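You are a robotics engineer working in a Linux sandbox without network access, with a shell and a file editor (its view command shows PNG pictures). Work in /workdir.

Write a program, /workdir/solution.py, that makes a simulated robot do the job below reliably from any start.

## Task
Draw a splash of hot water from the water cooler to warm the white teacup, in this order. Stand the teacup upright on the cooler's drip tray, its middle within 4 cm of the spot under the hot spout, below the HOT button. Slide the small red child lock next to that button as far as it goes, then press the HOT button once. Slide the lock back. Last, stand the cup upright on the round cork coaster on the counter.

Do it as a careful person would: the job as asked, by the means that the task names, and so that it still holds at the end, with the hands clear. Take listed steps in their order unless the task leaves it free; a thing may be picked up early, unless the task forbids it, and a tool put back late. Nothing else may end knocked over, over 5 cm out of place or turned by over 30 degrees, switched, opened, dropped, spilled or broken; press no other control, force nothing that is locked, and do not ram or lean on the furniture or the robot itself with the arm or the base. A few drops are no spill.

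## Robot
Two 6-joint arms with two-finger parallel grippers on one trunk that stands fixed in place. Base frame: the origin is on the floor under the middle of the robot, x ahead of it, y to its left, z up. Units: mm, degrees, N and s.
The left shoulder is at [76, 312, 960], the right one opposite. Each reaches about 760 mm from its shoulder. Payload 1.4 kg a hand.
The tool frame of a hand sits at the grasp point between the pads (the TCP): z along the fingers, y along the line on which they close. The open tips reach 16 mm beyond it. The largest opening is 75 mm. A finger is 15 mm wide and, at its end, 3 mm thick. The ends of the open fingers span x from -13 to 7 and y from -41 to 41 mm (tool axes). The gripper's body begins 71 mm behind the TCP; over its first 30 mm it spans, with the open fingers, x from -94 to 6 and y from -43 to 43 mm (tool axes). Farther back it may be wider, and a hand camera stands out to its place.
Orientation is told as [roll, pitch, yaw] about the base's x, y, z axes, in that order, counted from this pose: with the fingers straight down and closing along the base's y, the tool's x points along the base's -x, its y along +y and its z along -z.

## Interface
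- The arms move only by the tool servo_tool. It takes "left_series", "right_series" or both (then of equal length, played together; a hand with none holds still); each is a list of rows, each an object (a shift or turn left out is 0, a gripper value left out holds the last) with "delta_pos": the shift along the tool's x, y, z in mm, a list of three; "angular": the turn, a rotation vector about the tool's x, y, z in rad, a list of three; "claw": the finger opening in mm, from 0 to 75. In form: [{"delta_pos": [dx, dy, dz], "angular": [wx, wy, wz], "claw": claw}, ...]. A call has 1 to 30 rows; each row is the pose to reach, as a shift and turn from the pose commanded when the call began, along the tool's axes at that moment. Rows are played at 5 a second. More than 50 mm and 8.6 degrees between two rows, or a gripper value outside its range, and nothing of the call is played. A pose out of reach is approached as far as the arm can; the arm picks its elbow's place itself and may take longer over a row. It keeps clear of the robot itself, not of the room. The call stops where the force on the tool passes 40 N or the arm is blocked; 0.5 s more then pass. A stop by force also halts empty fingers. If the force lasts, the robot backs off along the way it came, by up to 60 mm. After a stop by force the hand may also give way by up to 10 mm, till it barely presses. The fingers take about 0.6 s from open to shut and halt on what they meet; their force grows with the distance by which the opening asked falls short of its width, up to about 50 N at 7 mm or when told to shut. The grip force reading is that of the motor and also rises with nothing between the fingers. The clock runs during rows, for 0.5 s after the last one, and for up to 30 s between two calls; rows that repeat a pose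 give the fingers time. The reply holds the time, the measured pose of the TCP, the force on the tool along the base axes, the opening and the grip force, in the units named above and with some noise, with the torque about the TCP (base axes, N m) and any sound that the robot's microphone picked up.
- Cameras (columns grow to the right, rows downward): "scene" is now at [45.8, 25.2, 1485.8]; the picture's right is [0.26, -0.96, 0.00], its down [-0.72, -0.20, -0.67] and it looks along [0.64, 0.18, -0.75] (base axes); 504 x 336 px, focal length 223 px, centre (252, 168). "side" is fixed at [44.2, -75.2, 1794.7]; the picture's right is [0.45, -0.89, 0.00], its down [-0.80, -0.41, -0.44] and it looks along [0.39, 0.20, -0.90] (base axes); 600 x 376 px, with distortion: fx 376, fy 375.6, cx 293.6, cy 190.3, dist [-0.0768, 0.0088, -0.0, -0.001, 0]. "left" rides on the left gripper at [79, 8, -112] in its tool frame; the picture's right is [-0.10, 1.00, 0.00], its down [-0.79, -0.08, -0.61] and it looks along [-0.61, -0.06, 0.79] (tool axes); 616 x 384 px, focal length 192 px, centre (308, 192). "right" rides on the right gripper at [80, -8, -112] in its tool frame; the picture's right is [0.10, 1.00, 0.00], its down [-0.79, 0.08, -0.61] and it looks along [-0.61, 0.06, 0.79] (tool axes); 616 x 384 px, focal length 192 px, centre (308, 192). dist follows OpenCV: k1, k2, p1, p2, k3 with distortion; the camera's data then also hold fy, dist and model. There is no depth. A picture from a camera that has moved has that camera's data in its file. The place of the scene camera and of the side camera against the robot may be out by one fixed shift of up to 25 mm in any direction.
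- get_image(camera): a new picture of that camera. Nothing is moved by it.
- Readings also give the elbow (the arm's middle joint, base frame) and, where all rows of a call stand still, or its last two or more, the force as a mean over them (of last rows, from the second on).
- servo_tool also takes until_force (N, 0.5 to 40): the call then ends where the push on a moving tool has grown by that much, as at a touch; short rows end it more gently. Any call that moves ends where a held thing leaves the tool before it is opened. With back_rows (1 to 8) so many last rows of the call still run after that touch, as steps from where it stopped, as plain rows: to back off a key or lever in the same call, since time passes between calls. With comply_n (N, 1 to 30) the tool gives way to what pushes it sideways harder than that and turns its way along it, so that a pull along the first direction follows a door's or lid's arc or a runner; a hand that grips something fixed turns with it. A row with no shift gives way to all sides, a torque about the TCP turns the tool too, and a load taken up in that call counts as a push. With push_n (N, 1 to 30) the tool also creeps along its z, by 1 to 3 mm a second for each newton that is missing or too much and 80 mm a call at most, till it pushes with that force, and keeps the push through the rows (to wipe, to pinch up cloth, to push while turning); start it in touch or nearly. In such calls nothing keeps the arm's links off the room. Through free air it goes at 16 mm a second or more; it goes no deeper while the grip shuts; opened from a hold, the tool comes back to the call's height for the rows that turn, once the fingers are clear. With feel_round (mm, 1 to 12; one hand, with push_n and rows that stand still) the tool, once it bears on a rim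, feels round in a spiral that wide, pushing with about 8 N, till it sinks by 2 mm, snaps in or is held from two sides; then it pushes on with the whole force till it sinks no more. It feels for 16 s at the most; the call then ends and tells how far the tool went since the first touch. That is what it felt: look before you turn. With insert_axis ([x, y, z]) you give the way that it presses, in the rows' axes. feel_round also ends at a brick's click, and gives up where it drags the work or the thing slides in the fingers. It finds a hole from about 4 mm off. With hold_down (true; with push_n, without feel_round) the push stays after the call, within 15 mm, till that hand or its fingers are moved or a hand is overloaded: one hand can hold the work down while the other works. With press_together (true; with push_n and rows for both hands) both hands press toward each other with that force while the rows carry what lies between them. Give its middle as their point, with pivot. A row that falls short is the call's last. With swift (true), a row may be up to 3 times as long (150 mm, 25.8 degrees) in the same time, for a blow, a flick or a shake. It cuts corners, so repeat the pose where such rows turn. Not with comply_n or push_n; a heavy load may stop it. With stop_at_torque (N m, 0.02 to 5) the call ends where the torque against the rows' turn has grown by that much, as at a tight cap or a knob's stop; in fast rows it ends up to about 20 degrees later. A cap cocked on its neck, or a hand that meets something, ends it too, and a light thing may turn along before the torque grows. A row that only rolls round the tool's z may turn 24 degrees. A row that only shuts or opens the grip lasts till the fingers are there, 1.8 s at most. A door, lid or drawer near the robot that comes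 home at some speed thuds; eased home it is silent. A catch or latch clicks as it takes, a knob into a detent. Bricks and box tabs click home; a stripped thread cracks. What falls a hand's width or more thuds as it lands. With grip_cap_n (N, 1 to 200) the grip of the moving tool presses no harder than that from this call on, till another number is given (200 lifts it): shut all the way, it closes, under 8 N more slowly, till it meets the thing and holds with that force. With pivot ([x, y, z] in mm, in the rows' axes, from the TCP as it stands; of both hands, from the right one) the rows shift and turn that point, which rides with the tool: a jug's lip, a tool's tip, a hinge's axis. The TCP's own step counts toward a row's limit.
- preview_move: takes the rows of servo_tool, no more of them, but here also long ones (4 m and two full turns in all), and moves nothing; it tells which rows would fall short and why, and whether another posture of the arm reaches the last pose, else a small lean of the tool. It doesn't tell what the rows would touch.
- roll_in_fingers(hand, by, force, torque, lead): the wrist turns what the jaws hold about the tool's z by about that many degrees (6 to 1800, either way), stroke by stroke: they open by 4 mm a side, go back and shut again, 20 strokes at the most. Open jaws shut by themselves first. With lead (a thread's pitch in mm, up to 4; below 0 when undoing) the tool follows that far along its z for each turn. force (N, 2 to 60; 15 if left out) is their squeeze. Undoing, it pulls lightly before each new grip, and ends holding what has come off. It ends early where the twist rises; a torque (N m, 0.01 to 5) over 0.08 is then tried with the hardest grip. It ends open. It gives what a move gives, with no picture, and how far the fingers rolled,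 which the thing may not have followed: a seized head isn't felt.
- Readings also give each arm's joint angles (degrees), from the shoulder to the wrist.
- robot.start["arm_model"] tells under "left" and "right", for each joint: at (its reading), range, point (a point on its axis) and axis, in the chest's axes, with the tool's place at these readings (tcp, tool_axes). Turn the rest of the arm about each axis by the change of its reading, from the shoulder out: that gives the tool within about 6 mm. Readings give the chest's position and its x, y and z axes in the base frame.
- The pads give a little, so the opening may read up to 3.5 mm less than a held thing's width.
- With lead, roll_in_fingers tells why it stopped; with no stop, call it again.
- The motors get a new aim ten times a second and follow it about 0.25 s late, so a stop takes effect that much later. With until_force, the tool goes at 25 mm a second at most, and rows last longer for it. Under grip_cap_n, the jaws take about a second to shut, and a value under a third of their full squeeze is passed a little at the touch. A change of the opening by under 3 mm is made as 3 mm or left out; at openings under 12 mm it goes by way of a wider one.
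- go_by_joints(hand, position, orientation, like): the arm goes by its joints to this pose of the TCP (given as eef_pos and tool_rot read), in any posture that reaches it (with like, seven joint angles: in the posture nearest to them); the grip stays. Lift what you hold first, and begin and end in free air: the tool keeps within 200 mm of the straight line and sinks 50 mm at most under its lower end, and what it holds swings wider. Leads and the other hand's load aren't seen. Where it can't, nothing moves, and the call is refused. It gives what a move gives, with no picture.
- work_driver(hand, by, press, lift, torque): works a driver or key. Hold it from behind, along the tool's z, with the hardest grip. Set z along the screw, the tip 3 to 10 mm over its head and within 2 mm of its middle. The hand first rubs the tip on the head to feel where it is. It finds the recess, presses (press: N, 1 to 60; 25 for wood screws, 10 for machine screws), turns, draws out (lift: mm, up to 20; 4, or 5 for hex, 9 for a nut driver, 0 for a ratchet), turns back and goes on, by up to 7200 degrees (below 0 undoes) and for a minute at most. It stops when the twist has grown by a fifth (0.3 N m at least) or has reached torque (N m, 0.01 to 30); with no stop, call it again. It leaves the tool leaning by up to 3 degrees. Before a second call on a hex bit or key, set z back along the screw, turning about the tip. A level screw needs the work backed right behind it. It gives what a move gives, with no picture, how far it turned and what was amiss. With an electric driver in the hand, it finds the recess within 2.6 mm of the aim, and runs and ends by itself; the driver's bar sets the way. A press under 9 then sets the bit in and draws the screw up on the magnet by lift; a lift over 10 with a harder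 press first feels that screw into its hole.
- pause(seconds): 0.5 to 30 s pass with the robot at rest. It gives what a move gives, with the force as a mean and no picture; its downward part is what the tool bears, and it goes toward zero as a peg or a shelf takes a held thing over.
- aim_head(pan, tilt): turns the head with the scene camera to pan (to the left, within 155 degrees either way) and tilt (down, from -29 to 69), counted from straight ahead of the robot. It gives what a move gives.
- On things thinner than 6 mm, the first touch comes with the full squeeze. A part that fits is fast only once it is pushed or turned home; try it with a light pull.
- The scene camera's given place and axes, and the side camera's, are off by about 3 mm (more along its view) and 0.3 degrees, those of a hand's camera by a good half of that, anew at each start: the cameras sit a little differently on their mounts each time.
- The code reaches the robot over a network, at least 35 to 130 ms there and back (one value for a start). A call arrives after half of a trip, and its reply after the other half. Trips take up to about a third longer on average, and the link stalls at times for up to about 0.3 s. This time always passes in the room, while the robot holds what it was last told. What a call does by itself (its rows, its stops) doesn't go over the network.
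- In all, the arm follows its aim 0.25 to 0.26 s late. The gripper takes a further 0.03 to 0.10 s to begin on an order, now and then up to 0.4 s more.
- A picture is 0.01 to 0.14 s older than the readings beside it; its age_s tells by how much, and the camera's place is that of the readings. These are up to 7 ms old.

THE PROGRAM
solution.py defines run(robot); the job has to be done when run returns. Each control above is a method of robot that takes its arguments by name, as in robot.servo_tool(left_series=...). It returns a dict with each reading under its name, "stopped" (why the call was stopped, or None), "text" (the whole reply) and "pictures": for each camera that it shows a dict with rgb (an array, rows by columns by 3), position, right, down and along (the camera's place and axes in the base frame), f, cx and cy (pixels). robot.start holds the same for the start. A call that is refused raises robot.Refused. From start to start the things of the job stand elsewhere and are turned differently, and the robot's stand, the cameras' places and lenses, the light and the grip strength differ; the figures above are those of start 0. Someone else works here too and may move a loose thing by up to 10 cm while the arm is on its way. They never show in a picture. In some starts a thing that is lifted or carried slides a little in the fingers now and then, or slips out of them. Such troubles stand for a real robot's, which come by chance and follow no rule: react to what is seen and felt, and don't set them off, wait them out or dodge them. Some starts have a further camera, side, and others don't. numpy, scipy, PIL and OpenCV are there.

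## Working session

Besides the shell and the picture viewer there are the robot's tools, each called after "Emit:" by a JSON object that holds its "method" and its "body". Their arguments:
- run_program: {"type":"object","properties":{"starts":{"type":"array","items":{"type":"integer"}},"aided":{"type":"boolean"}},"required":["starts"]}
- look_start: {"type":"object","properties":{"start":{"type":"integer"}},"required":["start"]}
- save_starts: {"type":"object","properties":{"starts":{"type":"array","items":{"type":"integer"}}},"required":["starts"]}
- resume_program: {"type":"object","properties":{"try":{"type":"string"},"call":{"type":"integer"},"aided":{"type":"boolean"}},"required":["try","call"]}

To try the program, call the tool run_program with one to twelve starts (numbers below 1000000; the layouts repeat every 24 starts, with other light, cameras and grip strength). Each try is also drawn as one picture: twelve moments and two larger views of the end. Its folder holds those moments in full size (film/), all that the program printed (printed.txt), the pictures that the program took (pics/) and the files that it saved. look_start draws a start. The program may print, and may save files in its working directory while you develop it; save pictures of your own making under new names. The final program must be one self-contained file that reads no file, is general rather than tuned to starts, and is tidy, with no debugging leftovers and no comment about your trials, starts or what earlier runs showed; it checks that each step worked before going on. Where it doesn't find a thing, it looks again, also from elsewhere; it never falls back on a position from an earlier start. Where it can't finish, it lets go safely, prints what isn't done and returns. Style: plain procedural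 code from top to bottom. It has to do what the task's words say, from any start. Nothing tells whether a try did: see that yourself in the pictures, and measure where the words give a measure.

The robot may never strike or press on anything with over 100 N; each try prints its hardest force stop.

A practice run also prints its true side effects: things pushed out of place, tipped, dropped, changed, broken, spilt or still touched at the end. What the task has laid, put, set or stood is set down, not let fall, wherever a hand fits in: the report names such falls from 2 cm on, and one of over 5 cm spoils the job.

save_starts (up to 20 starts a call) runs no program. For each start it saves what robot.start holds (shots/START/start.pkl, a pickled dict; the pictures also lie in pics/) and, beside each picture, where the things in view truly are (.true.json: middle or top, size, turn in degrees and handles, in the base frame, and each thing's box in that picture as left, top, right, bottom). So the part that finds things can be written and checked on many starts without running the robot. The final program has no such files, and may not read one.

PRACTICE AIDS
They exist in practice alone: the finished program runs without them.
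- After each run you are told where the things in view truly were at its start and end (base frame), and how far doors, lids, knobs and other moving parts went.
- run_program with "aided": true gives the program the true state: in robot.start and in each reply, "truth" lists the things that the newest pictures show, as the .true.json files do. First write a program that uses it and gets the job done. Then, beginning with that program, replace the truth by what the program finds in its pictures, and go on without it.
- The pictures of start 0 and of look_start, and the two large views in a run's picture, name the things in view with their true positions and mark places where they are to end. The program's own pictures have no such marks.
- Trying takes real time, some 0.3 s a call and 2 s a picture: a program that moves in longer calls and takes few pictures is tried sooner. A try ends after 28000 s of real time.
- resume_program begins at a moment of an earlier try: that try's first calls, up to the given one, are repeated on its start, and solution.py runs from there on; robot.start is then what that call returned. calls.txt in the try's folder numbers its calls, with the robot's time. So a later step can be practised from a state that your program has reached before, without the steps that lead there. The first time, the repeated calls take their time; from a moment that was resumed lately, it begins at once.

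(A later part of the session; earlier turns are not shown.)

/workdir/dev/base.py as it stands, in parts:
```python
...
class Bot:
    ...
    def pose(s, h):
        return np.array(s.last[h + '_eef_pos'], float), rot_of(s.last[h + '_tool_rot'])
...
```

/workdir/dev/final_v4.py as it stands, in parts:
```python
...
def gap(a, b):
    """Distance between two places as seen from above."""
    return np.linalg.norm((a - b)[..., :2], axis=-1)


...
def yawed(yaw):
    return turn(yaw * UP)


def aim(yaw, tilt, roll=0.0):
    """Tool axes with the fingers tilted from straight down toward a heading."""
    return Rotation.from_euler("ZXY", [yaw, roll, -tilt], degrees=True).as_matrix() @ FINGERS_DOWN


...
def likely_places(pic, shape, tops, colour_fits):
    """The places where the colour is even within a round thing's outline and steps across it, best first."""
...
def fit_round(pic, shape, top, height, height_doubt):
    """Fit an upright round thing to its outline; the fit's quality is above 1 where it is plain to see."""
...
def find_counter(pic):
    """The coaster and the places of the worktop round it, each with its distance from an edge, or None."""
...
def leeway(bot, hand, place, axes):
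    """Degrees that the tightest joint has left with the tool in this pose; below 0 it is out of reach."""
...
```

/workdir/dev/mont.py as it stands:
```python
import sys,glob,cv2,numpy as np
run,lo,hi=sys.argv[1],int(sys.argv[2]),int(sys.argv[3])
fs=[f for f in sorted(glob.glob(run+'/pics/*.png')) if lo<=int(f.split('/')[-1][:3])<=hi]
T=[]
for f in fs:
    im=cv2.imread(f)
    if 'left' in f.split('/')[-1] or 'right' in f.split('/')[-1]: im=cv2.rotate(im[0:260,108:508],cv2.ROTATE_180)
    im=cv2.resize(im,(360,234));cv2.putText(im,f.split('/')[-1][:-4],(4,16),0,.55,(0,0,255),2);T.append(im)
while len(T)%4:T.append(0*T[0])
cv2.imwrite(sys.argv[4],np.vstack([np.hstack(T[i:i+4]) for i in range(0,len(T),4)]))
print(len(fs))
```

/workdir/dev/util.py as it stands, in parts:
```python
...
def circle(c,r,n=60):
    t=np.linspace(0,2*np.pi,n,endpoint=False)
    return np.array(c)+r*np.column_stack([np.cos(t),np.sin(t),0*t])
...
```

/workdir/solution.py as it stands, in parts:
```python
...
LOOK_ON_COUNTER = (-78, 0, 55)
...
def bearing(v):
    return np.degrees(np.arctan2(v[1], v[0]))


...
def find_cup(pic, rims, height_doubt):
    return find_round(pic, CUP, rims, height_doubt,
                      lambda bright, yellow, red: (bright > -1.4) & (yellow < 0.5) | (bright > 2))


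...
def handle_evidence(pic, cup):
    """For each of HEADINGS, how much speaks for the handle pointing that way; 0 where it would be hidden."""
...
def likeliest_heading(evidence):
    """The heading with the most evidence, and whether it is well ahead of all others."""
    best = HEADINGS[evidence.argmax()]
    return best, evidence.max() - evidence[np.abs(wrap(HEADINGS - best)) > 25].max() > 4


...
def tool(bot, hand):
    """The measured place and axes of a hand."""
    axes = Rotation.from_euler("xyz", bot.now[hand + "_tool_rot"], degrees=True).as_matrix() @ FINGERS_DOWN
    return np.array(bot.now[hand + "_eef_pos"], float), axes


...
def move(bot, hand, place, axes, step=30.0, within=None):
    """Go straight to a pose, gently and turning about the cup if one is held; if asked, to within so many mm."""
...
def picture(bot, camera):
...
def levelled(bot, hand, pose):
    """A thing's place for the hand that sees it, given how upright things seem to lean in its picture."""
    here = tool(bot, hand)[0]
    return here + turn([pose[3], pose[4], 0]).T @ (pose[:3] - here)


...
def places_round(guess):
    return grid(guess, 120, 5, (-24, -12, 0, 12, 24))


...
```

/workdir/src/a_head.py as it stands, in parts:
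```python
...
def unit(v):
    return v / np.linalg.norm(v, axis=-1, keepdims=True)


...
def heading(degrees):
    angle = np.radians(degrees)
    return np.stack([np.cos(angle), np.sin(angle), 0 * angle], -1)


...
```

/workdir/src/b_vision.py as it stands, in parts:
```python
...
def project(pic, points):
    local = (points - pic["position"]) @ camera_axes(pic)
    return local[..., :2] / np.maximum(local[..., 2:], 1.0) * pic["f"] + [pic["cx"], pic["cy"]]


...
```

View /workdir/view/a.png

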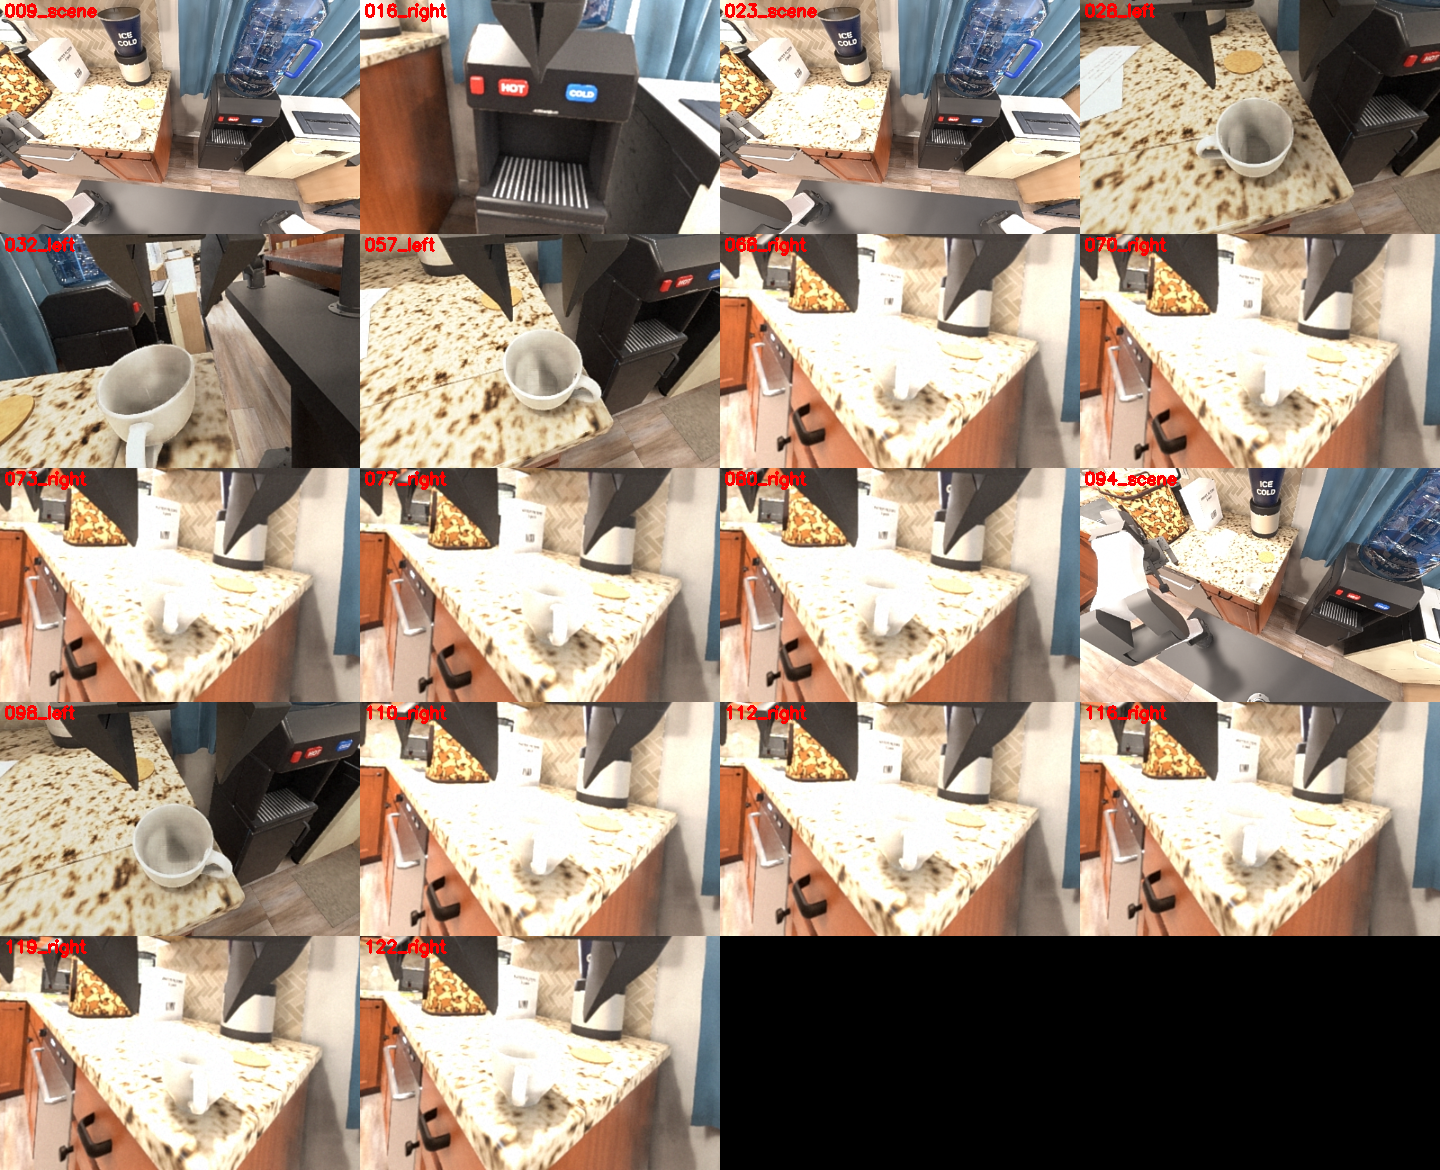

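View /workdir/view/b.png

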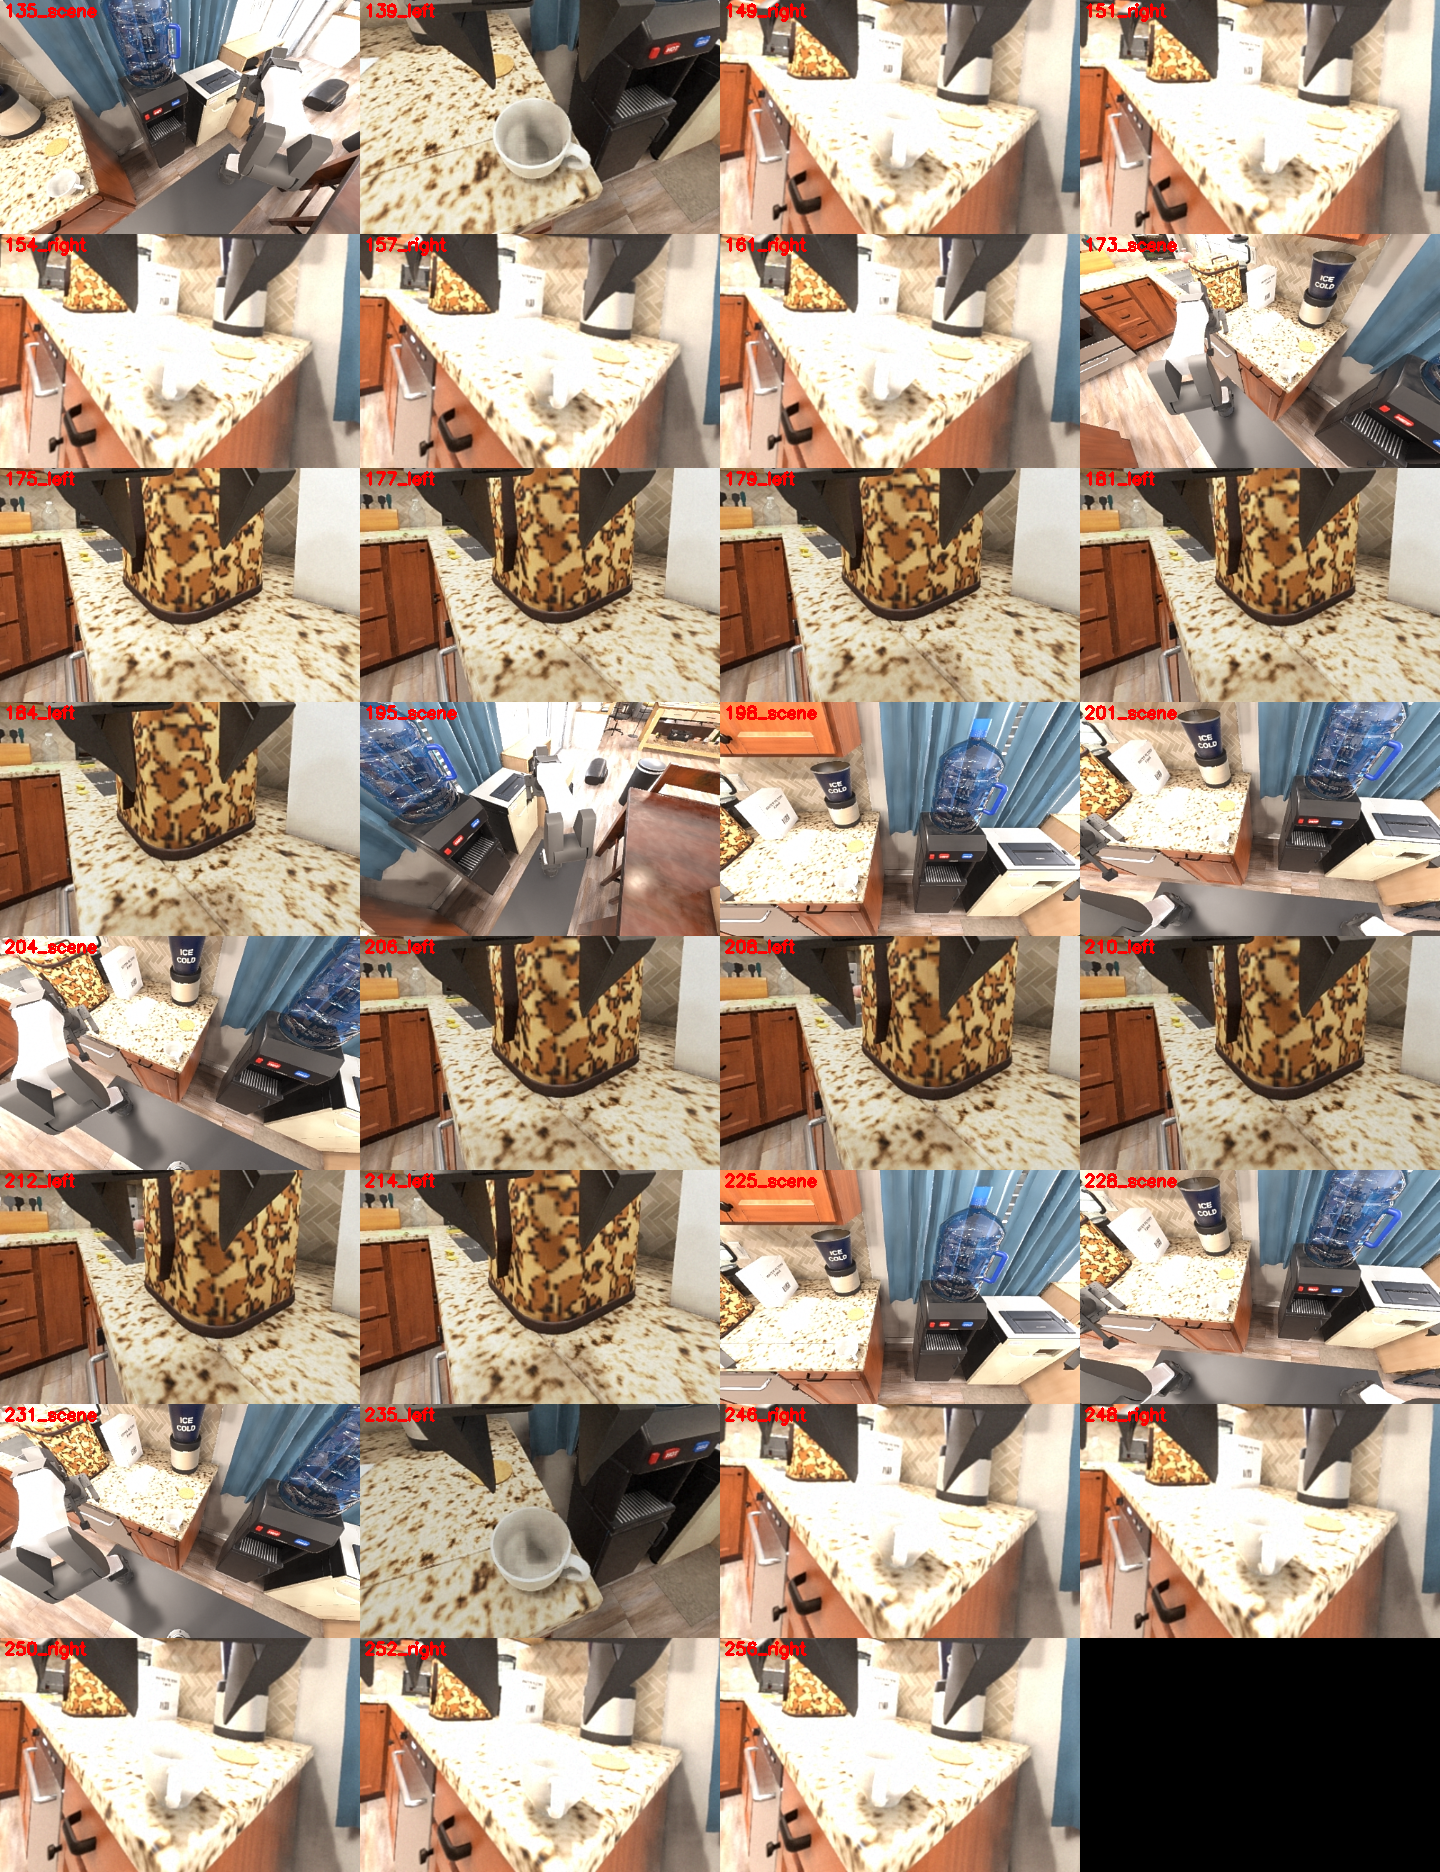

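```bash
cd /workdir; cat > dev/hl.py <<'E'
import cv2,numpy as np,sys
T=[]
for n in ('068','110','151','250'):
    im=cv2.rotate(cv2.imread(f'runs/044_start1060/pics/{n}_right.png'),cv2.ROTATE_180)
    c=im[200:340,230:390]
    s=np.clip(255-(255-cv2.GaussianBlur(c.astype(np.float32),(0,0),.7))*5,0,255).astype(np.uint8)
    T.append(np.vstack([cv2.resize(im,(400,250)),cv2.resize(c,(400,350),interpolation=cv2.INTER_CUBIC),cv2.resize(s,(400,350),interpolation=cv2.INTER_CUBIC)]))
cv2.imwrite('view/a.png',np.hstack(T))
E
python dev/hl.py; python - <<'E'
import cv2,glob,numpy as np
for f in sorted(glob.glob('/workdir/runs/044_start1060/pics/*.png')):
    im=cv2.imread(f).astype(float)
    print(f[-14:],im.mean().round(),np.median(im).round(),((im/255)**2.2).mean().round(3),(im.min(2)>245).mean().round(3))
E
```

```text
s/000_left.png 123.0 116.0 0.283 0.009
/000_right.png 135.0 120.0 0.354 0.088
/000_scene.png 148.0 139.0 0.383 0.1
s/000_side.png 123.0 105.0 0.284 0.043
/009_scene.png 148.0 141.0 0.381 0.074
/016_right.png 137.0 132.0 0.354 0.107
/023_scene.png 152.0 145.0 0.397 0.086
s/028_left.png 117.0 110.0 0.257 0.0
s/032_left.png 104.0 90.0 0.202 0.0
s/057_left.png 138.0 135.0 0.355 0.037
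/068_right.png 161.0 159.0 0.451 0.118
/070_right.png 154.0 150.0 0.42 0.106
/073_right.png 152.0 147.0 0.408 0.099
/077_right.png 150.0 145.0 0.401 0.097
/080_right.png 153.0 148.0 0.415 0.102
/094_scene.png 147.0 138.0 0.389 0.08
s/098_left.png 123.0 119.0 0.278 0.0
/110_right.png 161.0 159.0 0.452 0.123
/112_right.png 156.0 153.0 0.43 0.11
/116_right.png 151.0 146.0 0.405 0.096
/119_right.png 152.0 147.0 0.407 0.101
/122_right.png 149.0 142.0 0.394 0.094
/135_scene.png 142.0 125.0 0.367 0.107
s/139_left.png 132.0 128.0 0.323 0.017
/149_right.png 157.0 154.0 0.433 0.111
/151_right.png 160.0 159.0 0.45 0.121
/154_right.png 159.0 156.0 0.444 0.115
/157_right.png 155.0 151.0 0.422 0.105
/161_right.png 157.0 153.0 0.436 0.112
/173_scene.png 150.0 149.0 0.401 0.079
s/175_left.png 134.0 131.0 0.335 0.01
s/177_left.png 127.0 125.0 0.298 0.0
s/179_left.png 125.0 122.0 0.287 0.0
s/181_left.png 125.0 122.0 0.288 0.0
s/184_left.png 124.0 121.0 0.282 0.0
/195_scene.png 136.0 121.0 0.33 0.106
/198_scene.png 157.0 152.0 0.425 0.093
/201_scene.png 151.0 144.0 0.395 0.084
/204_scene.png 147.0 137.0 0.387 0.078
s/206_left.png 121.0 118.0 0.269 0.0
s/208_left.png 120.0 116.0 0.269 0.0
s/210_left.png 115.0 112.0 0.245 0.0
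s/212_left.png 123.0 119.0 0.284 0.0
s/214_left.png 125.0 122.0 0.29 0.0
/225_scene.png 157.0 152.0 0.425 0.093
/228_scene.png 151.0 144.0 0.395 0.085
/231_scene.png 147.0 137.0 0.387 0.08
s/235_left.png 111.0 108.0 0.226 0.0
/246_right.png 156.0 153.0 0.43 0.107
/248_right.png 150.0 145.0 0.402 0.1
/250_right.png 152.0 147.0 0.408 0.1
/252_right.png 156.0 153.0 0.429 0.112
/256_right.png 161.0 158.0 0.453 0.121
```

View /workdir/view/a.png

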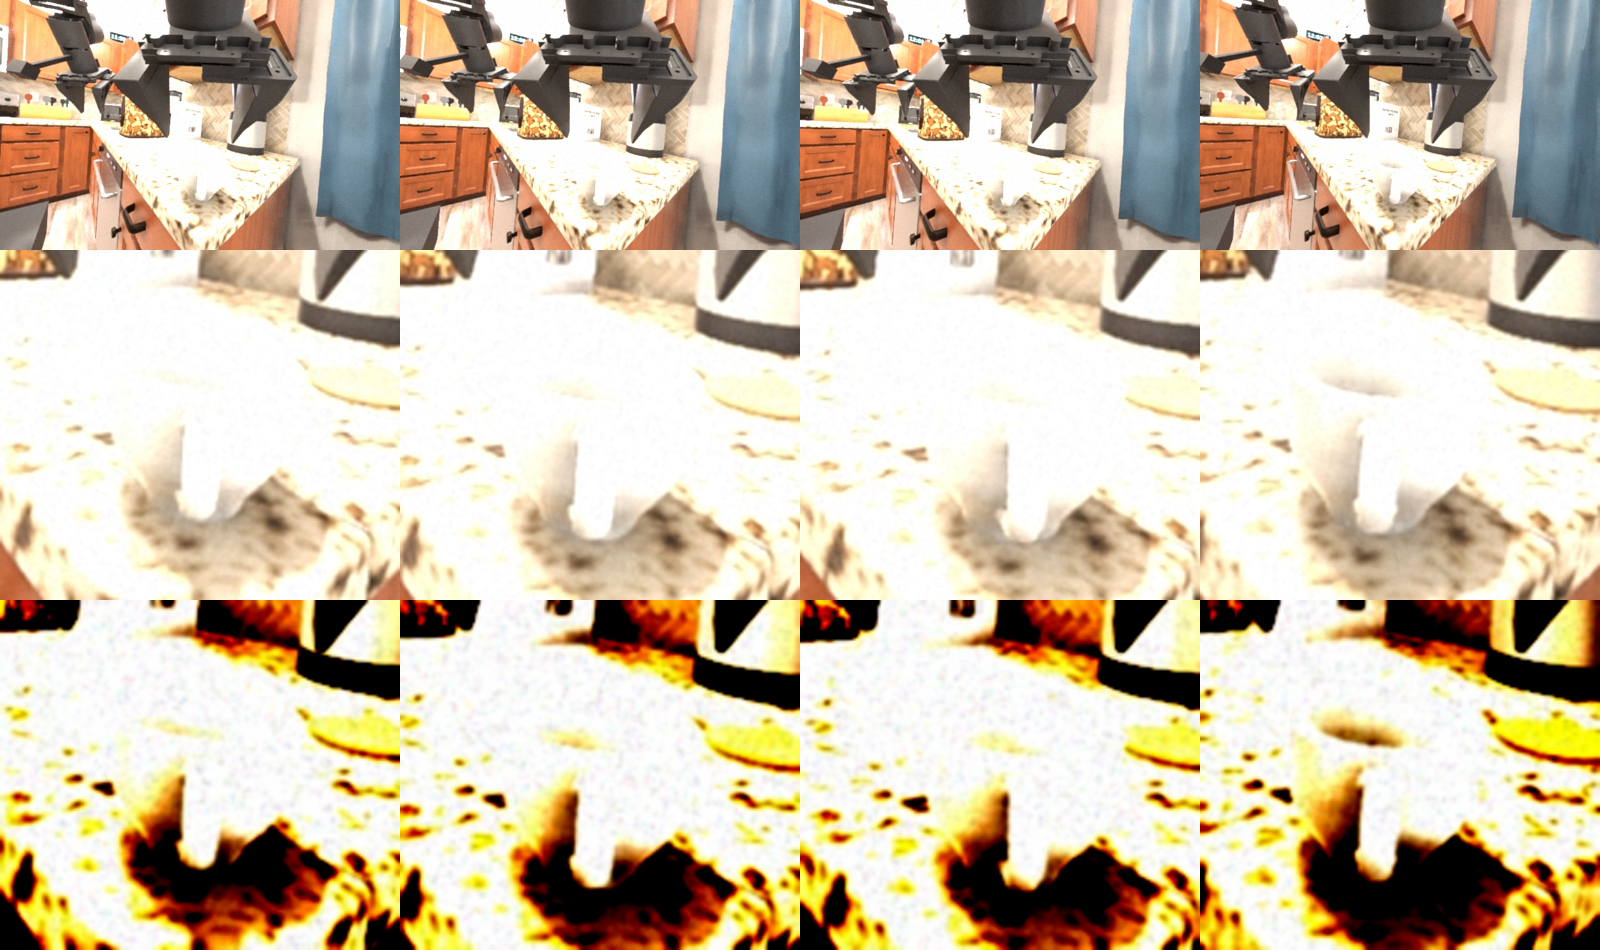

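```bash
cd /workdir; ls -t dev | head -30; cat dev/wrap.py; sed -n 44,66p runs/044_start1060/calls.txt; cat runs/044_start1060/pics/068_right.json; for s in 1059 1061; do cat runs/044_start$s/printed.txt; done; python dev/mont.py runs/044_start1059 1 70 view/a.png; python dev/mont.py runs/044_start1061 1 70 view/b.png
```

```text
hl.py
final_v4.py
mkprobe.py
final_v3.py
probe_roll.py
seat.py
swings.py
final_v2.py
corkrows.pkl
corkeval2.py
corkres.pkl
corkeval.py
corkset.pkl
corkset.py
corkcheck.py
mont.py
traycheck2.py
slips.py
traycheck.py
final_v1.py
an2.py
h2.py
wrap.py
h3.py
q.py
sw.py
h1.py
tr.py
zz.py
regs.py


# ---- development logging
import pickle, inspect, traceback
_run = run
class Spy:
    def __init__(s, r):
        s.r = r; s.start = r.start; s.Refused = r.Refused; s.log = []; s.last = dict(r.start); s.calls = []
    def __getattr__(s, name):
        f = getattr(s.r, name)
        def g(**kw):
            rep = f(**kw); s.last.update({k: v for k, v in rep.items() if k != 'pictures'})
            tag = '/'.join(fr.function for fr in inspect.stack(0)[1:9][::-1] if fr.function not in ('run', '_run', 'g', 'look', 'succeeds', 'play', 'picture', '<module>'))
            if name == 'get_image':
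                s.log.append(dict(tag=tag, cam=kw['camera'], rep=rep, call=len(s.calls) + 1, last={k: v for k, v in s.last.items() if k not in ('pictures', 'text')}))
            s.calls.append(dict(name=name, tag=tag, kw=kw, rep={k: v for k, v in rep.items() if k != 'pictures'}))
            return rep
        return g
def run(robot):
    np.set_printoptions(precision=1, suppress=True)
    spy = Spy(robot)
    _look = close_look
    def look(bot, hand, finder, guess, viewpoint, what):
        f = _look(bot, hand, finder, guess, viewpoint, what); spy.log[-1]['found'] = dict(pose=f.pose, quality=f.quality, place=f.place, what=what, guess=guess); return f
    globals()['close_look'] = look
    try:
        _run(spy)
    except Exception:
        print(traceback.format_exc()[-350:])
    finally:
        pickle.dump(spy.log, open('log.pkl', 'wb')); pickle.dump(spy.calls, open('calls.pkl', 'wb'))
44 64.7 s servo_tool
45 66.5 s servo_tool
46 69.4 s servo_tool
47 69.5 s get_image
48 71.6 s servo_tool
49 73.5 s servo_tool
50 75.5 s servo_tool
51 78.2 s servo_tool
52 80.9 s servo_tool
53 82.8 s servo_tool
54 85.2 s servo_tool
55 85.3 s get_image
56 87.1 s servo_tool
57 87.2 s get_image
58 89.0 s servo_tool
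59 90.0 s servo_tool
60 90.2 s get_image
61 92.0 s servo_tool
62 92.8 s servo_tool
63 93.1 s get_image
64 94.9 s servo_tool
65 95.8 s servo_tool
66 96.0 s get_image
{"position": [201.4, 68.3, 1040.5], "right": [-0.7204, 0.6897, -0.0723], "down": [-0.0447, 0.0579, 0.9973], "along": [0.6921, 0.7217, -0.0109], "f": 192.5, "cx": 308.0, "cy": 192.0, "age_s": 0.048}Trouble: the left hand did not see the cup.
Done: the cup stands on the coaster with its splash of hot water.
Trouble: the left hand did not see the cup.
Done: the cup stands on the coaster with its splash of hot water.
10
8
```

View /workdir/view/a.png

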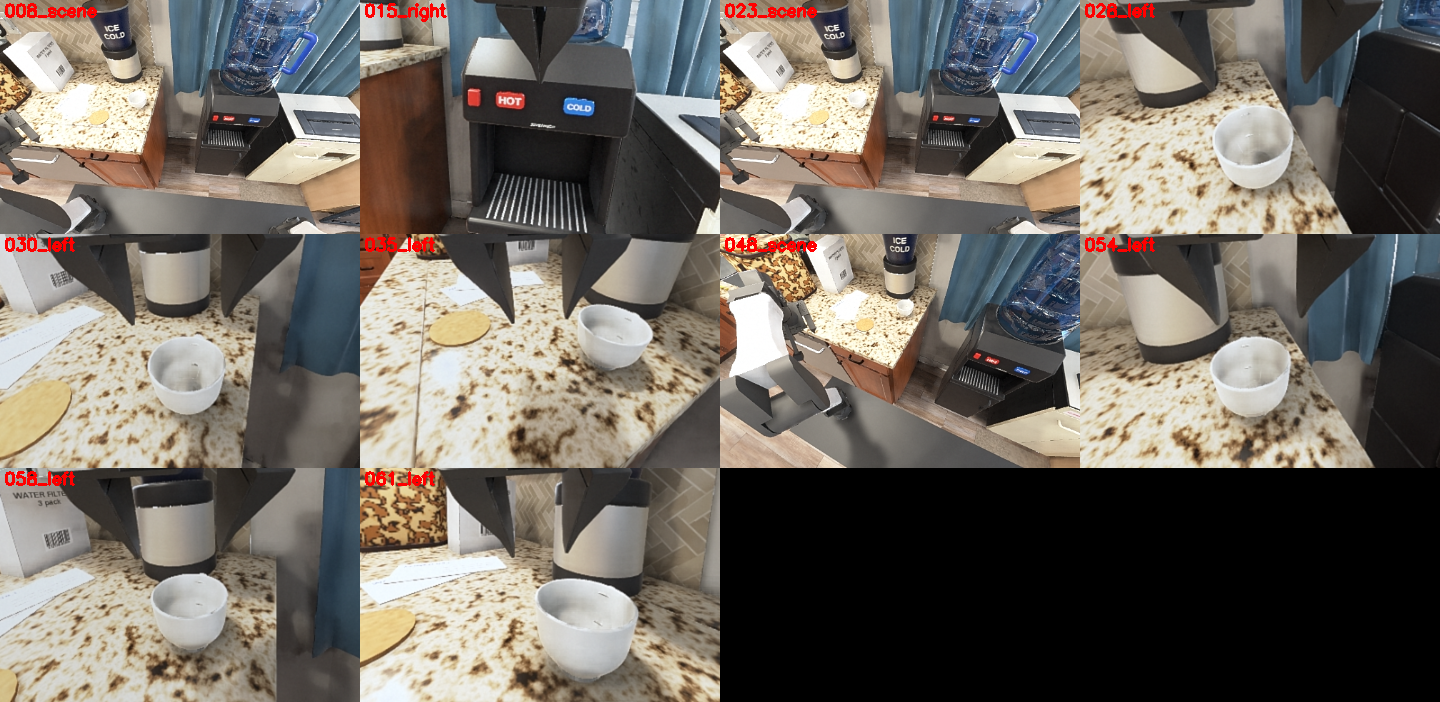

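View /workdir/view/b.png

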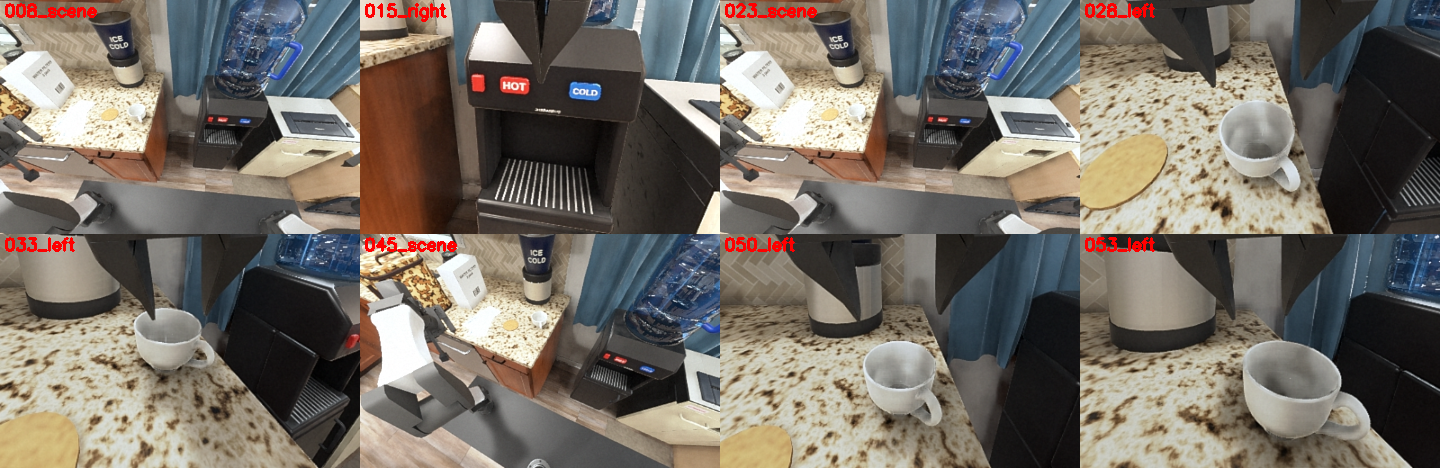

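```bash
cd /workdir; cat dev/mkprobe.py; cat > dev/lw.py <<'E'
import sys; sys.path.insert(0,'dev')
import final_v4 as S, numpy as np
from types import SimpleNamespace as N
bot=N(now={'chest position':[0,0,960]})
rim=np.array([359,217,972.]);yaw=45
for tilt in (20,28,36,44,52,62):
    for off in ([-78,0,55],[-105,0,-15],[-100,0,25],[-50,0,70],[-20,0,70],[0,0,50]):
        ax=S.aim(yaw,tilt);p=rim+S.yawed(yaw)@off
        cam=S.yawed(-yaw)@(p+ax@S.HAND_CAMERA-rim)
        print(tilt,off,round(S.leeway(bot,'right',p,ax),1),cam.round())
E
python dev/lw.py
```

```text
import sys,pickle,base64,zlib,glob,json,numpy as np
sys.path.insert(0,'dev')
from corkset import S,load
out={}
for s,hot in ((1056,(513,-230,900)),(1049,(513,-230,900))):
    pic=load(sorted(glob.glob(f'runs/037_start{s}/pics/0[2]*_scene.json'))[0]);pic['lean_doubt']=0.05
    c=S.find_counter(pic)
    out[s]=(c.coaster.tolist(),c.places.astype(int).tolist(),c.room.astype(int).tolist(),hot)
blob=base64.b64encode(zlib.compress(json.dumps(out).encode())).decode()
open('solution.py','w').write(open('dev/final_v3.py').read()+f'''

def run(robot):
    import base64, json, zlib
    data = json.loads(zlib.decompress(base64.b64decode("{blob}")))
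    coaster, places, room, hot = data["1056" if robot.start["left_eef_pos"][0] > 390 else "1049"]
    bot = SimpleNamespace(robot=robot, now=dict(robot.start), attempt=0, server="right", hot=np.array(hot, float), facing=0.0,
                          counter=SimpleNamespace(coaster=np.array(coaster), places=np.array(places, float), room=np.array(room, float)),
                          coaster=np.array(coaster), rim_level={{"left": 970.0}}, cup_on_tray=False, clicked=False)
    bot.now.setdefault("chest position", [0, 0, 960])
    here, axes = tool(bot, "left")
    bot.held = SimpleNamespace(hand="left", offset=axes.T @ (56 * heading(10) + 24 * UP), least_opening=3.5, trail=[])

    def step(bot):
        if bot.attempt == 0:
            leave_cup(bot, "left", bot.coaster + CUP_HEIGHT * UP, 10)
            raise SystemError("no reaction")
        cup_to_coaster(bot)
    print("succeeds:", succeeds(bot, step))
    raise SystemError("probe only")
''')
20 [-78, 0, 55] -11.2 [-191.    0.  133.]
20 [-105, 0, -15] 17.9 [-218.   -0.   63.]
20 [-100, 0, 25] -11.2 [-213.    0.  103.]
20 [-50, 0, 70] -11.2 [-163.    0.  148.]
20 [-20, 0, 70] -11.2 [-133.    0.  148.]
20 [0, 0, 50] -11.2 [-113.    0.  128.]
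28 [-78, 0, 55] -11.2 [-200.    0.  117.]
28 [-105, 0, -15] 34.7 [-227.   -0.   47.]
28 [-100, 0, 25] 23.2 [-222.    0.   87.]
28 [-50, 0, 70] -11.2 [-172.    0.  132.]
28 [-20, 0, 70] -11.2 [-142.    0.  132.]
28 [0, 0, 50] -11.2 [-122.    0.  112.]
36 [-78, 0, 55] 22.6 [-208.    0.   99.]
36 [-105, 0, -15] 49.3 [-235.    0.   29.]
36 [-100, 0, 25] 39.5 [-230.    0.   69.]
36 [-50, 0, 70] -11.2 [-180.    0.  114.]
36 [-20, 0, 70] -11.2 [-150.    0.  114.]
36 [0, 0, 50] -11.2 [-130.    0.   94.]
44 [-78, 0, 55] 42.1 [-213.    0.   81.]
44 [-105, 0, -15] 63.4 [-240.    0.   11.]
44 [-100, 0, 25] 54.2 [-235.    0.   51.]
44 [-50, 0, 70] 24.6 [-185.    0.   96.]
44 [-20, 0, 70] -1.3 [-155.    0.   96.]
44 [0, 0, 50] -11.2 [-135.    0.   76.]
52 [-78, 0, 55] 56.6 [-215.    0.   62.]
52 [-105, 0, -15] 70.3 [-242.   -0.   -8.]
52 [-100, 0, 25] 68.6 [-237.    0.   32.]
52 [-50, 0, 70] 43.7 [-187.    0.   77.]
52 [-20, 0, 70] 31.2 [-157.    0.   77.]
52 [0, 0, 50] 27.8 [-137.   -0.   57.]
62 [-78, 0, 55] 68.3 [-214.    0.   38.]
62 [-105, 0, -15] 60.9 [-241.    0.  -32.]
62 [-100, 0, 25] 67.2 [-236.    0.    8.]
62 [-50, 0, 70] 60.9 [-186.    0.   53.]
62 [-20, 0, 70] 51.6 [-156.    0.   53.]
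62 [0, 0, 50] 49.0 [-136.    0.   33.]
```

```bash
cd /workdir; cat dev/final_v4.py - > solution.py <<'E'


def run(robot):
    bot = SimpleNamespace(robot=robot, now=dict(robot.start), attempt=0, server="right", hot=np.zeros(3), facing=0.0,
                          counter=None, coaster=None, rim_level={}, held=None, cup_on_tray=False, clicked=False)
    bot.now.setdefault("chest position", [0, 0, 960])
    here, axes = tool(bot, "right")
    yaw = bearing(axes[:, 2])
    rim = here - yawed(yaw) @ LOOK_ON_COUNTER
    print(rim, yaw)
    for off, tilt, dy in (([-78, 0, 55], 52, 0), ([-78, 0, 55], 36, 0), ([-40, 0, 50], 44, 0), ([-20, 0, 45], 44, 0), ([-50, 0, 40], 36, 0), ([-100, 0, 25], 28, 0), ([-100, 0, 25], 52, 0),
                          ([-105, 0, 0], 52, 0), ([-105, 0, -15], 52, 0), ([-105, 0, -15], 62, 0), ([-105, 0, -15], 36, 0), ([-105, 0, -15], 20, 0), ([-78, 0, 55], 52, 25), ([-78, 0, 55], 52, -25),
                          ([-105, 0, -10], 52, -25), ([-105, 0, -10], 52, 25)):
        axes = aim(yaw + dy, tilt)
        place = rim + yawed(yaw + dy) @ off
        if leeway(bot, "right", place, axes) < 0:
            print(off, tilt, "out of reach"); continue
        move(bot, "right", place, axes, within=6)
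        pic = picture(bot, "right")
        cup = find_cup(pic, places_round(rim), 40)
        print(off, tilt, dy, cup and (round(cup.quality, 2), levelled(bot, "right", cup.pose).round(), cup.pose[3:].round(1), likeliest_heading(handle_evidence(pic, cup))))
    raise SystemError("probe only")
E
```

```text
(no output)
```

Emit:
{"method": "resume_program", "body": {"try": "044_start1060", "call": 54}}

```text
start 1060: the program crashed; ended at 127 s after 39 calls; force stops 0; side effects: none; picture: runs/045_start1060/film.png
truly, at the start (base frame, mm): teacup middle [361.0, 267.0, 941.0], turned 94.0 degrees; tray under the hot spout top [585.0, -230.0, 600.0], turned -90.0 degrees; water cooler child lock middle [512.0, -165.0, 900.0], slid to -0.0 (shut 0.0, open 22.0); water cooler hot button middle [516.0, -230.0, 900.0], slid to -0.0 (shut 0.0, open 3.0); cork coaster middle [576.0, 243.0, 913.0], turned -52.0 degrees; dishwasher start button middle [316.0, 681.0, 815.0], slid to -0.0 (shut 0.0, open 3.0); water bill envelope middle [568.0, 550.0, 911.0], turned 20.0 degrees; dishwasher cancel button middle [316.0, 751.0, 815.0], slid to -0.0 (shut 0.0, open 3.0); end cabinet drawer middle [518.0, 379.0, 776.0], slid to 0.0 (shut 0.0, open 420.0); power bill envelope middle [598.0, 570.0, 914.0], turned -10.0 degrees; empty five-gallon jug middle [690.0, -300.0, 1242.0], turned 0.0 degrees
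truly, at the end (base frame, mm): teacup middle [350.0, 208.0, 941.0], turned -135.0 degrees; tray under the hot spout top [585.0, -230.0, 600.0], turned -90.0 degrees; water cooler child lock middle [512.0, -165.0, 900.0], slid to -0.0 (shut 0.0, open 22.0); water cooler hot button middle [516.0, -230.0, 900.0], slid to -0.0 (shut 0.0, open 3.0); cork coaster middle [576.0, 243.0, 913.0], turned -52.0 degrees; dishwasher start button middle [316.0, 681.0, 815.0], slid to -0.0 (shut 0.0, open 3.0); dishwasher cancel button middle [316.0, 751.0, 815.0], slid to -0.0 (shut 0.0, open 3.0); water bill envelope middle [568.0, 550.0, 911.0], turned 20.0 degrees; end cabinet drawer middle [518.0, 379.0, 776.0], slid to 0.0 (shut 0.0, open 420.0); power bill envelope middle [598.0, 570.0, 914.0], turned -10.0 degrees
truly, parts that move: water cooler child lock slides from 0 (shut) to 22 (open) mm: -0 at the start, -0 to -0 on the way, -0 at the end; water cooler hot button slides from 0 (shut) to 3 (open) mm: -0 at the start, -0 to -0 on the way, -0 at the end; dishwasher start button slides from 0 (shut) to 3 (open) mm: -0 at the start, -0 to -0 on the way, -0 at the end; dishwasher cancel button slides from 0 (shut) to 3 (open) mm: -0 at the start, -0 to -0 on the way, -0 at the end; end cabinet drawer slides from 0 (shut) to 420 (open) mm: 0 at the start, 0 to 0 on the way, 0 at the end
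[353.76253295 220.07769583 977.8       ] 42.98174673395554
[-78, 0, 55] 52 0 None
[-78, 0, 55] 36 0 None
[-40, 0, 50] 44 0 None
[-20, 0, 45] 44 0 None
[-50, 0, 40] 36 0 None
[-100, 0, 25] 28 0 None
[-100, 0, 25] 52 0 (np.float64(0.94), array([355., 211., 982.]), array([3. , 1.4]), (np.float64(-135.0), np.False_))
[-105, 0, 0] 52 0 (np.float64(0.95), array([357., 216., 979.]), array([1.5, 0.2]), (np.float64(-135.0), np.True_))
[-105, 0, -15] 52 0 (np.float64(0.92), array([361., 217., 978.]), array([-1.5, -1.3]), (np.float64(-135.0), np.True_))
[-105, 0, -15] 62 0 (np.float64(0.89), array([ 482.,  294., 1004.]), array([2.6, 2.1]), (np.float64(-111.0), np.True_))
[-105, 0, -15] 36 0 None
[-105, 0, -15] 20 0 None
[-78, 0, 55] 52 25 None
[-78, 0, 55] 52 -25 (np.float64(0.83), array([328., 201., 988.]), array([ 0.2, -3.3]), (np.float64(108.0), np.True_))
[-105, 0, -10] 52 -25 (np.float64(0.92), array([354., 216., 978.]), array([-1.4, -1.6]), (np.float64(-135.0), np.False_))
[-105, 0, -10] 52 25 (np.float64(1.14), array([359., 214., 975.]), array([2.9, 1.2]), (np.float64(-135.0), np.False_))
Traceback (most recent call last):
  File "solution.py", line 1135, in run
    raise SystemError("probe only")
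SystemError: probe only
```

```bash
cd /workdir; cp dev/final_v4.py solution.py; python dev/mont.py runs/045_start1060 1 300 view/a.png; ls runs/045_start1060/pics | grep png | tr '\n' ' '
```

```text
16
071_right.png 073_right.png 075_right.png 078_right.png 080_right.png 084_right.png 086_right.png 089_right.png 091_right.png 094_right.png 098_right.png 100_right.png 104_right.png 107_right.png 111_right.png 114_right.png 
```

View /workdir/view/a.png

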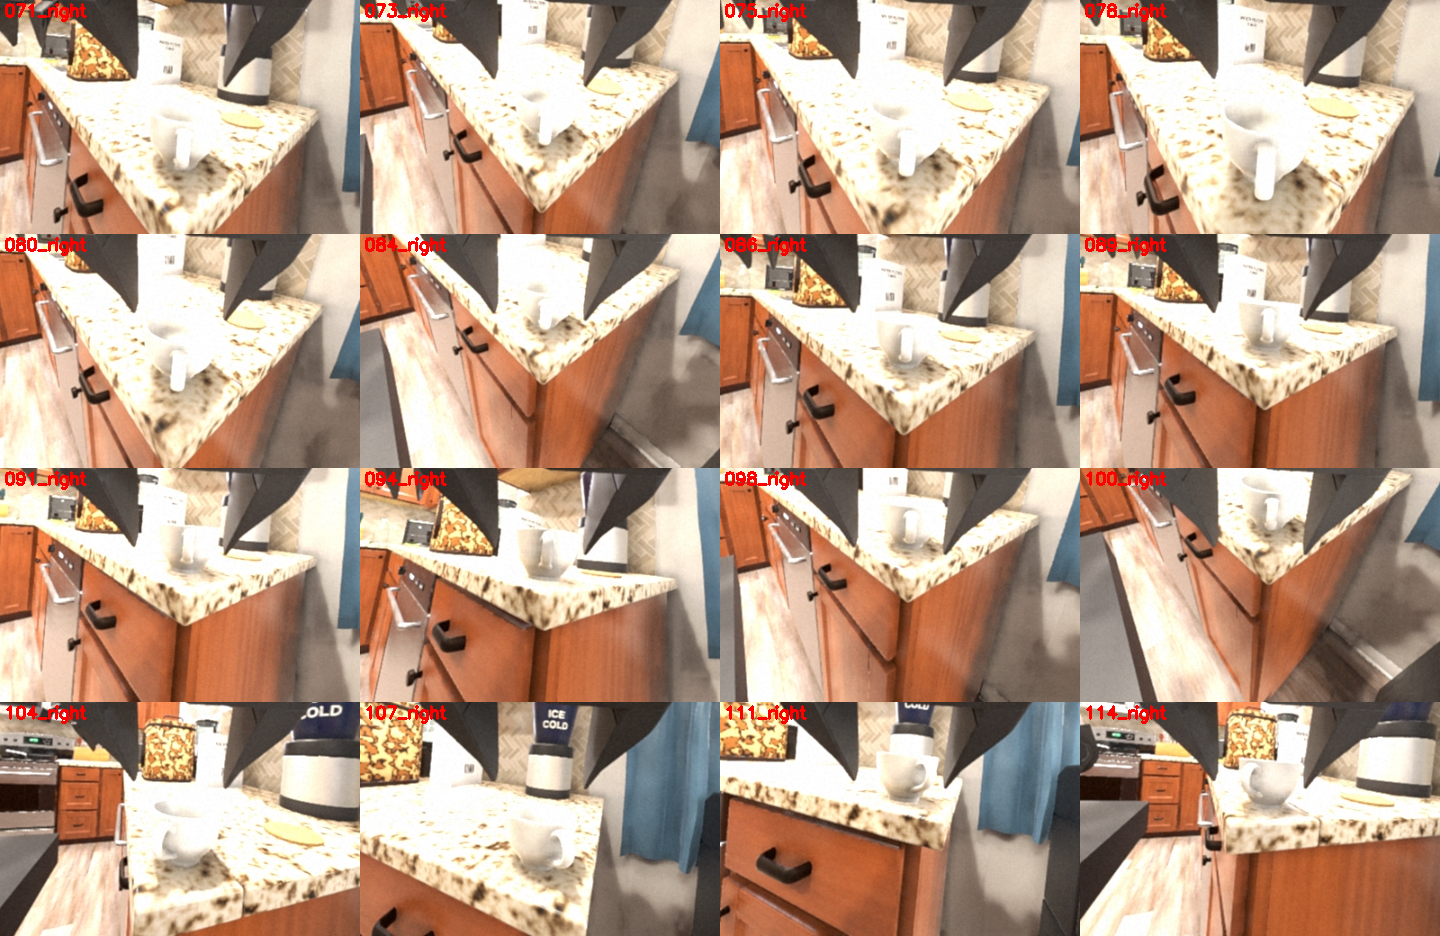

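```bash
cd /workdir; cat > dev/headq.py <<'E'
import sys,glob,json,cv2,numpy as np,os,pickle
sys.path.insert(0,'dev')
import final_v4 as S
from types import SimpleNamespace as N
from multiprocessing import Pool
def load(j,cam='scene'):
    m=json.load(open(j));rgb=cv2.imread(j[:-4]+'png')[...,::-1].copy()
    class R:
        def get_image(s,camera): return {'pictures':{camera:dict(m,rgb=rgb)}}
    return S.picture(N(robot=R()),cam)
def one(run):
    js=[j for j in sorted(glob.glob(run+'/pics/*_scene.json')) if '/000_' not in j]
    out=[];counter=None
    for j in js[1:]:
        pic=load(j)
        counter=counter or S.find_counter(pic)
        if counter is None: continue
        P=counter.places;r=np.minimum(S.gap(P,np.array([60,300,0])),S.gap(P,np.array([60,-300,0])))<720
        tops=P[r]+S.CUP_HEIGHT*S.UP
        cf=lambda bright, yellow, red: (bright > -1.4) & (yellow < 0.5) | (bright > 2)
        fits=[S.fit_round(pic,S.CUP,t,972,0.1) for t in S.likely_places(pic,S.CUP,tops,cf)]
        fits=sorted([f for f in fits if cf(*f.contrast)],key=lambda f:-f.quality)
        out.append((j,[(f.top[:2].round(),round(f.quality,2)) for f in fits[:4]]))
    return out
if __name__=='__main__':
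    runs=sorted(sum([glob.glob('runs/'+a) for a in sys.argv[1:]],[]))
    with Pool(os.cpu_count()) as P: res=P.map(one,runs)
    pickle.dump(res,open('dev/headq.pkl','wb'))
    if len(runs)<3:
        for r in res:
            for j,f in r: print(j[-14:],[(a.tolist(),float(q)) for a,q in f])
E
python dev/headq.py 044_start1060; nproc
```

```text
023_scene.json [([352.0, 254.0], 1.13), ([602.0, 514.0], 0.67), ([312.0, 701.0], 0.49), ([596.0, 398.0], 0.48)]
094_scene.json [([356.0, 214.0], 0.88), ([599.0, 519.0], 0.67), ([240.0, 616.0], 0.57), ([286.0, 804.0], 0.52)]
135_scene.json [([348.0, 214.0], 0.84), ([349.0, 219.0], 0.83), ([777.0, 166.0], 0.83), ([749.0, 200.0], 0.49)]
173_scene.json [([381.0, 806.0], 1.15), ([441.0, 184.0], 0.85), ([600.0, 523.0], 0.78), ([352.0, 218.0], 0.77)]
195_scene.json []
198_scene.json [([604.0, 519.0], 0.66), ([610.0, 291.0], 0.55), ([442.0, 707.0], 0.52), ([441.0, 689.0], 0.45)]
201_scene.json [([603.0, 516.0], 0.66), ([219.0, 620.0], 0.63), ([466.0, 678.0], 0.54), ([311.0, 698.0], 0.51)]
204_scene.json [([373.0, 832.0], 0.98), ([269.0, 735.0], 0.78), ([599.0, 517.0], 0.68), ([230.0, 614.0], 0.57)]
225_scene.json [([346.0, 216.0], 0.78), ([604.0, 518.0], 0.62), ([444.0, 708.0], 0.54), ([828.0, 367.0], 0.54)]
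228_scene.json [([354.0, 214.0], 0.74), ([340.0, 679.0], 0.67), ([602.0, 515.0], 0.67), ([311.0, 697.0], 0.5)]
231_scene.json [([355.0, 214.0], 0.87), ([600.0, 517.0], 0.66), ([781.0, 405.0], 0.63), ([230.0, 608.0], 0.6)]
2
```

```bash
cd /workdir; cat > dev/hq2.py <<'E'
from headq import *
T=[]
for n,p in (('173',(381,806)),('204',(373,832))):
    j=f'runs/044_start1060/pics/{n}_scene.json';pic=load(j);im=cv2.imread(j[:-4]+'png');im=cv2.resize(im,None,fx=1.5,fy=1.5)
    px=S.project(pic,np.array([*p,972.]))*1.5;cv2.circle(im,tuple(px.astype(int).tolist()),22,(0,255,0),1)
    here=np.array([60,300,960])+270*S.heading(55)+90*S.UP;ax=S.aim(55,35)
    for q in (here,here+ax@S.WRIST,here+ax@S.HAND_CAMERA):
        cv2.circle(im,tuple((S.project(pic,q)*1.5).astype(int).tolist()),4,(0,0,255),-1)
        print(np.linalg.norm(np.cross(S.unit(np.array([*p,972.])-pic['position']),q-pic['position'])))
    T.append(im)
cv2.imwrite('view/a.png',np.hstack(T))
E
cd dev; cd ..; PYTHONPATH=dev python dev/hq2.py
```

```text
Traceback (most recent call last):
  File "/workdir/dev/hq2.py", line 1, in <module>
    from headq import *
  File "/workdir/dev/headq.py", line 1, in <module>
    import sys,glob,json,cv2,numpy as np,os,pickle
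ModuleNotFoundError: No module named 'cv2'
```

View /workdir/view/a.png

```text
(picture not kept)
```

```bash
cd /workdir; python dev/hq2.py
```

```text
109.89219501655671
33.75707730786143
142.03723985821216
109.18926238987744
34.96289134269882
138.77091514279206
```

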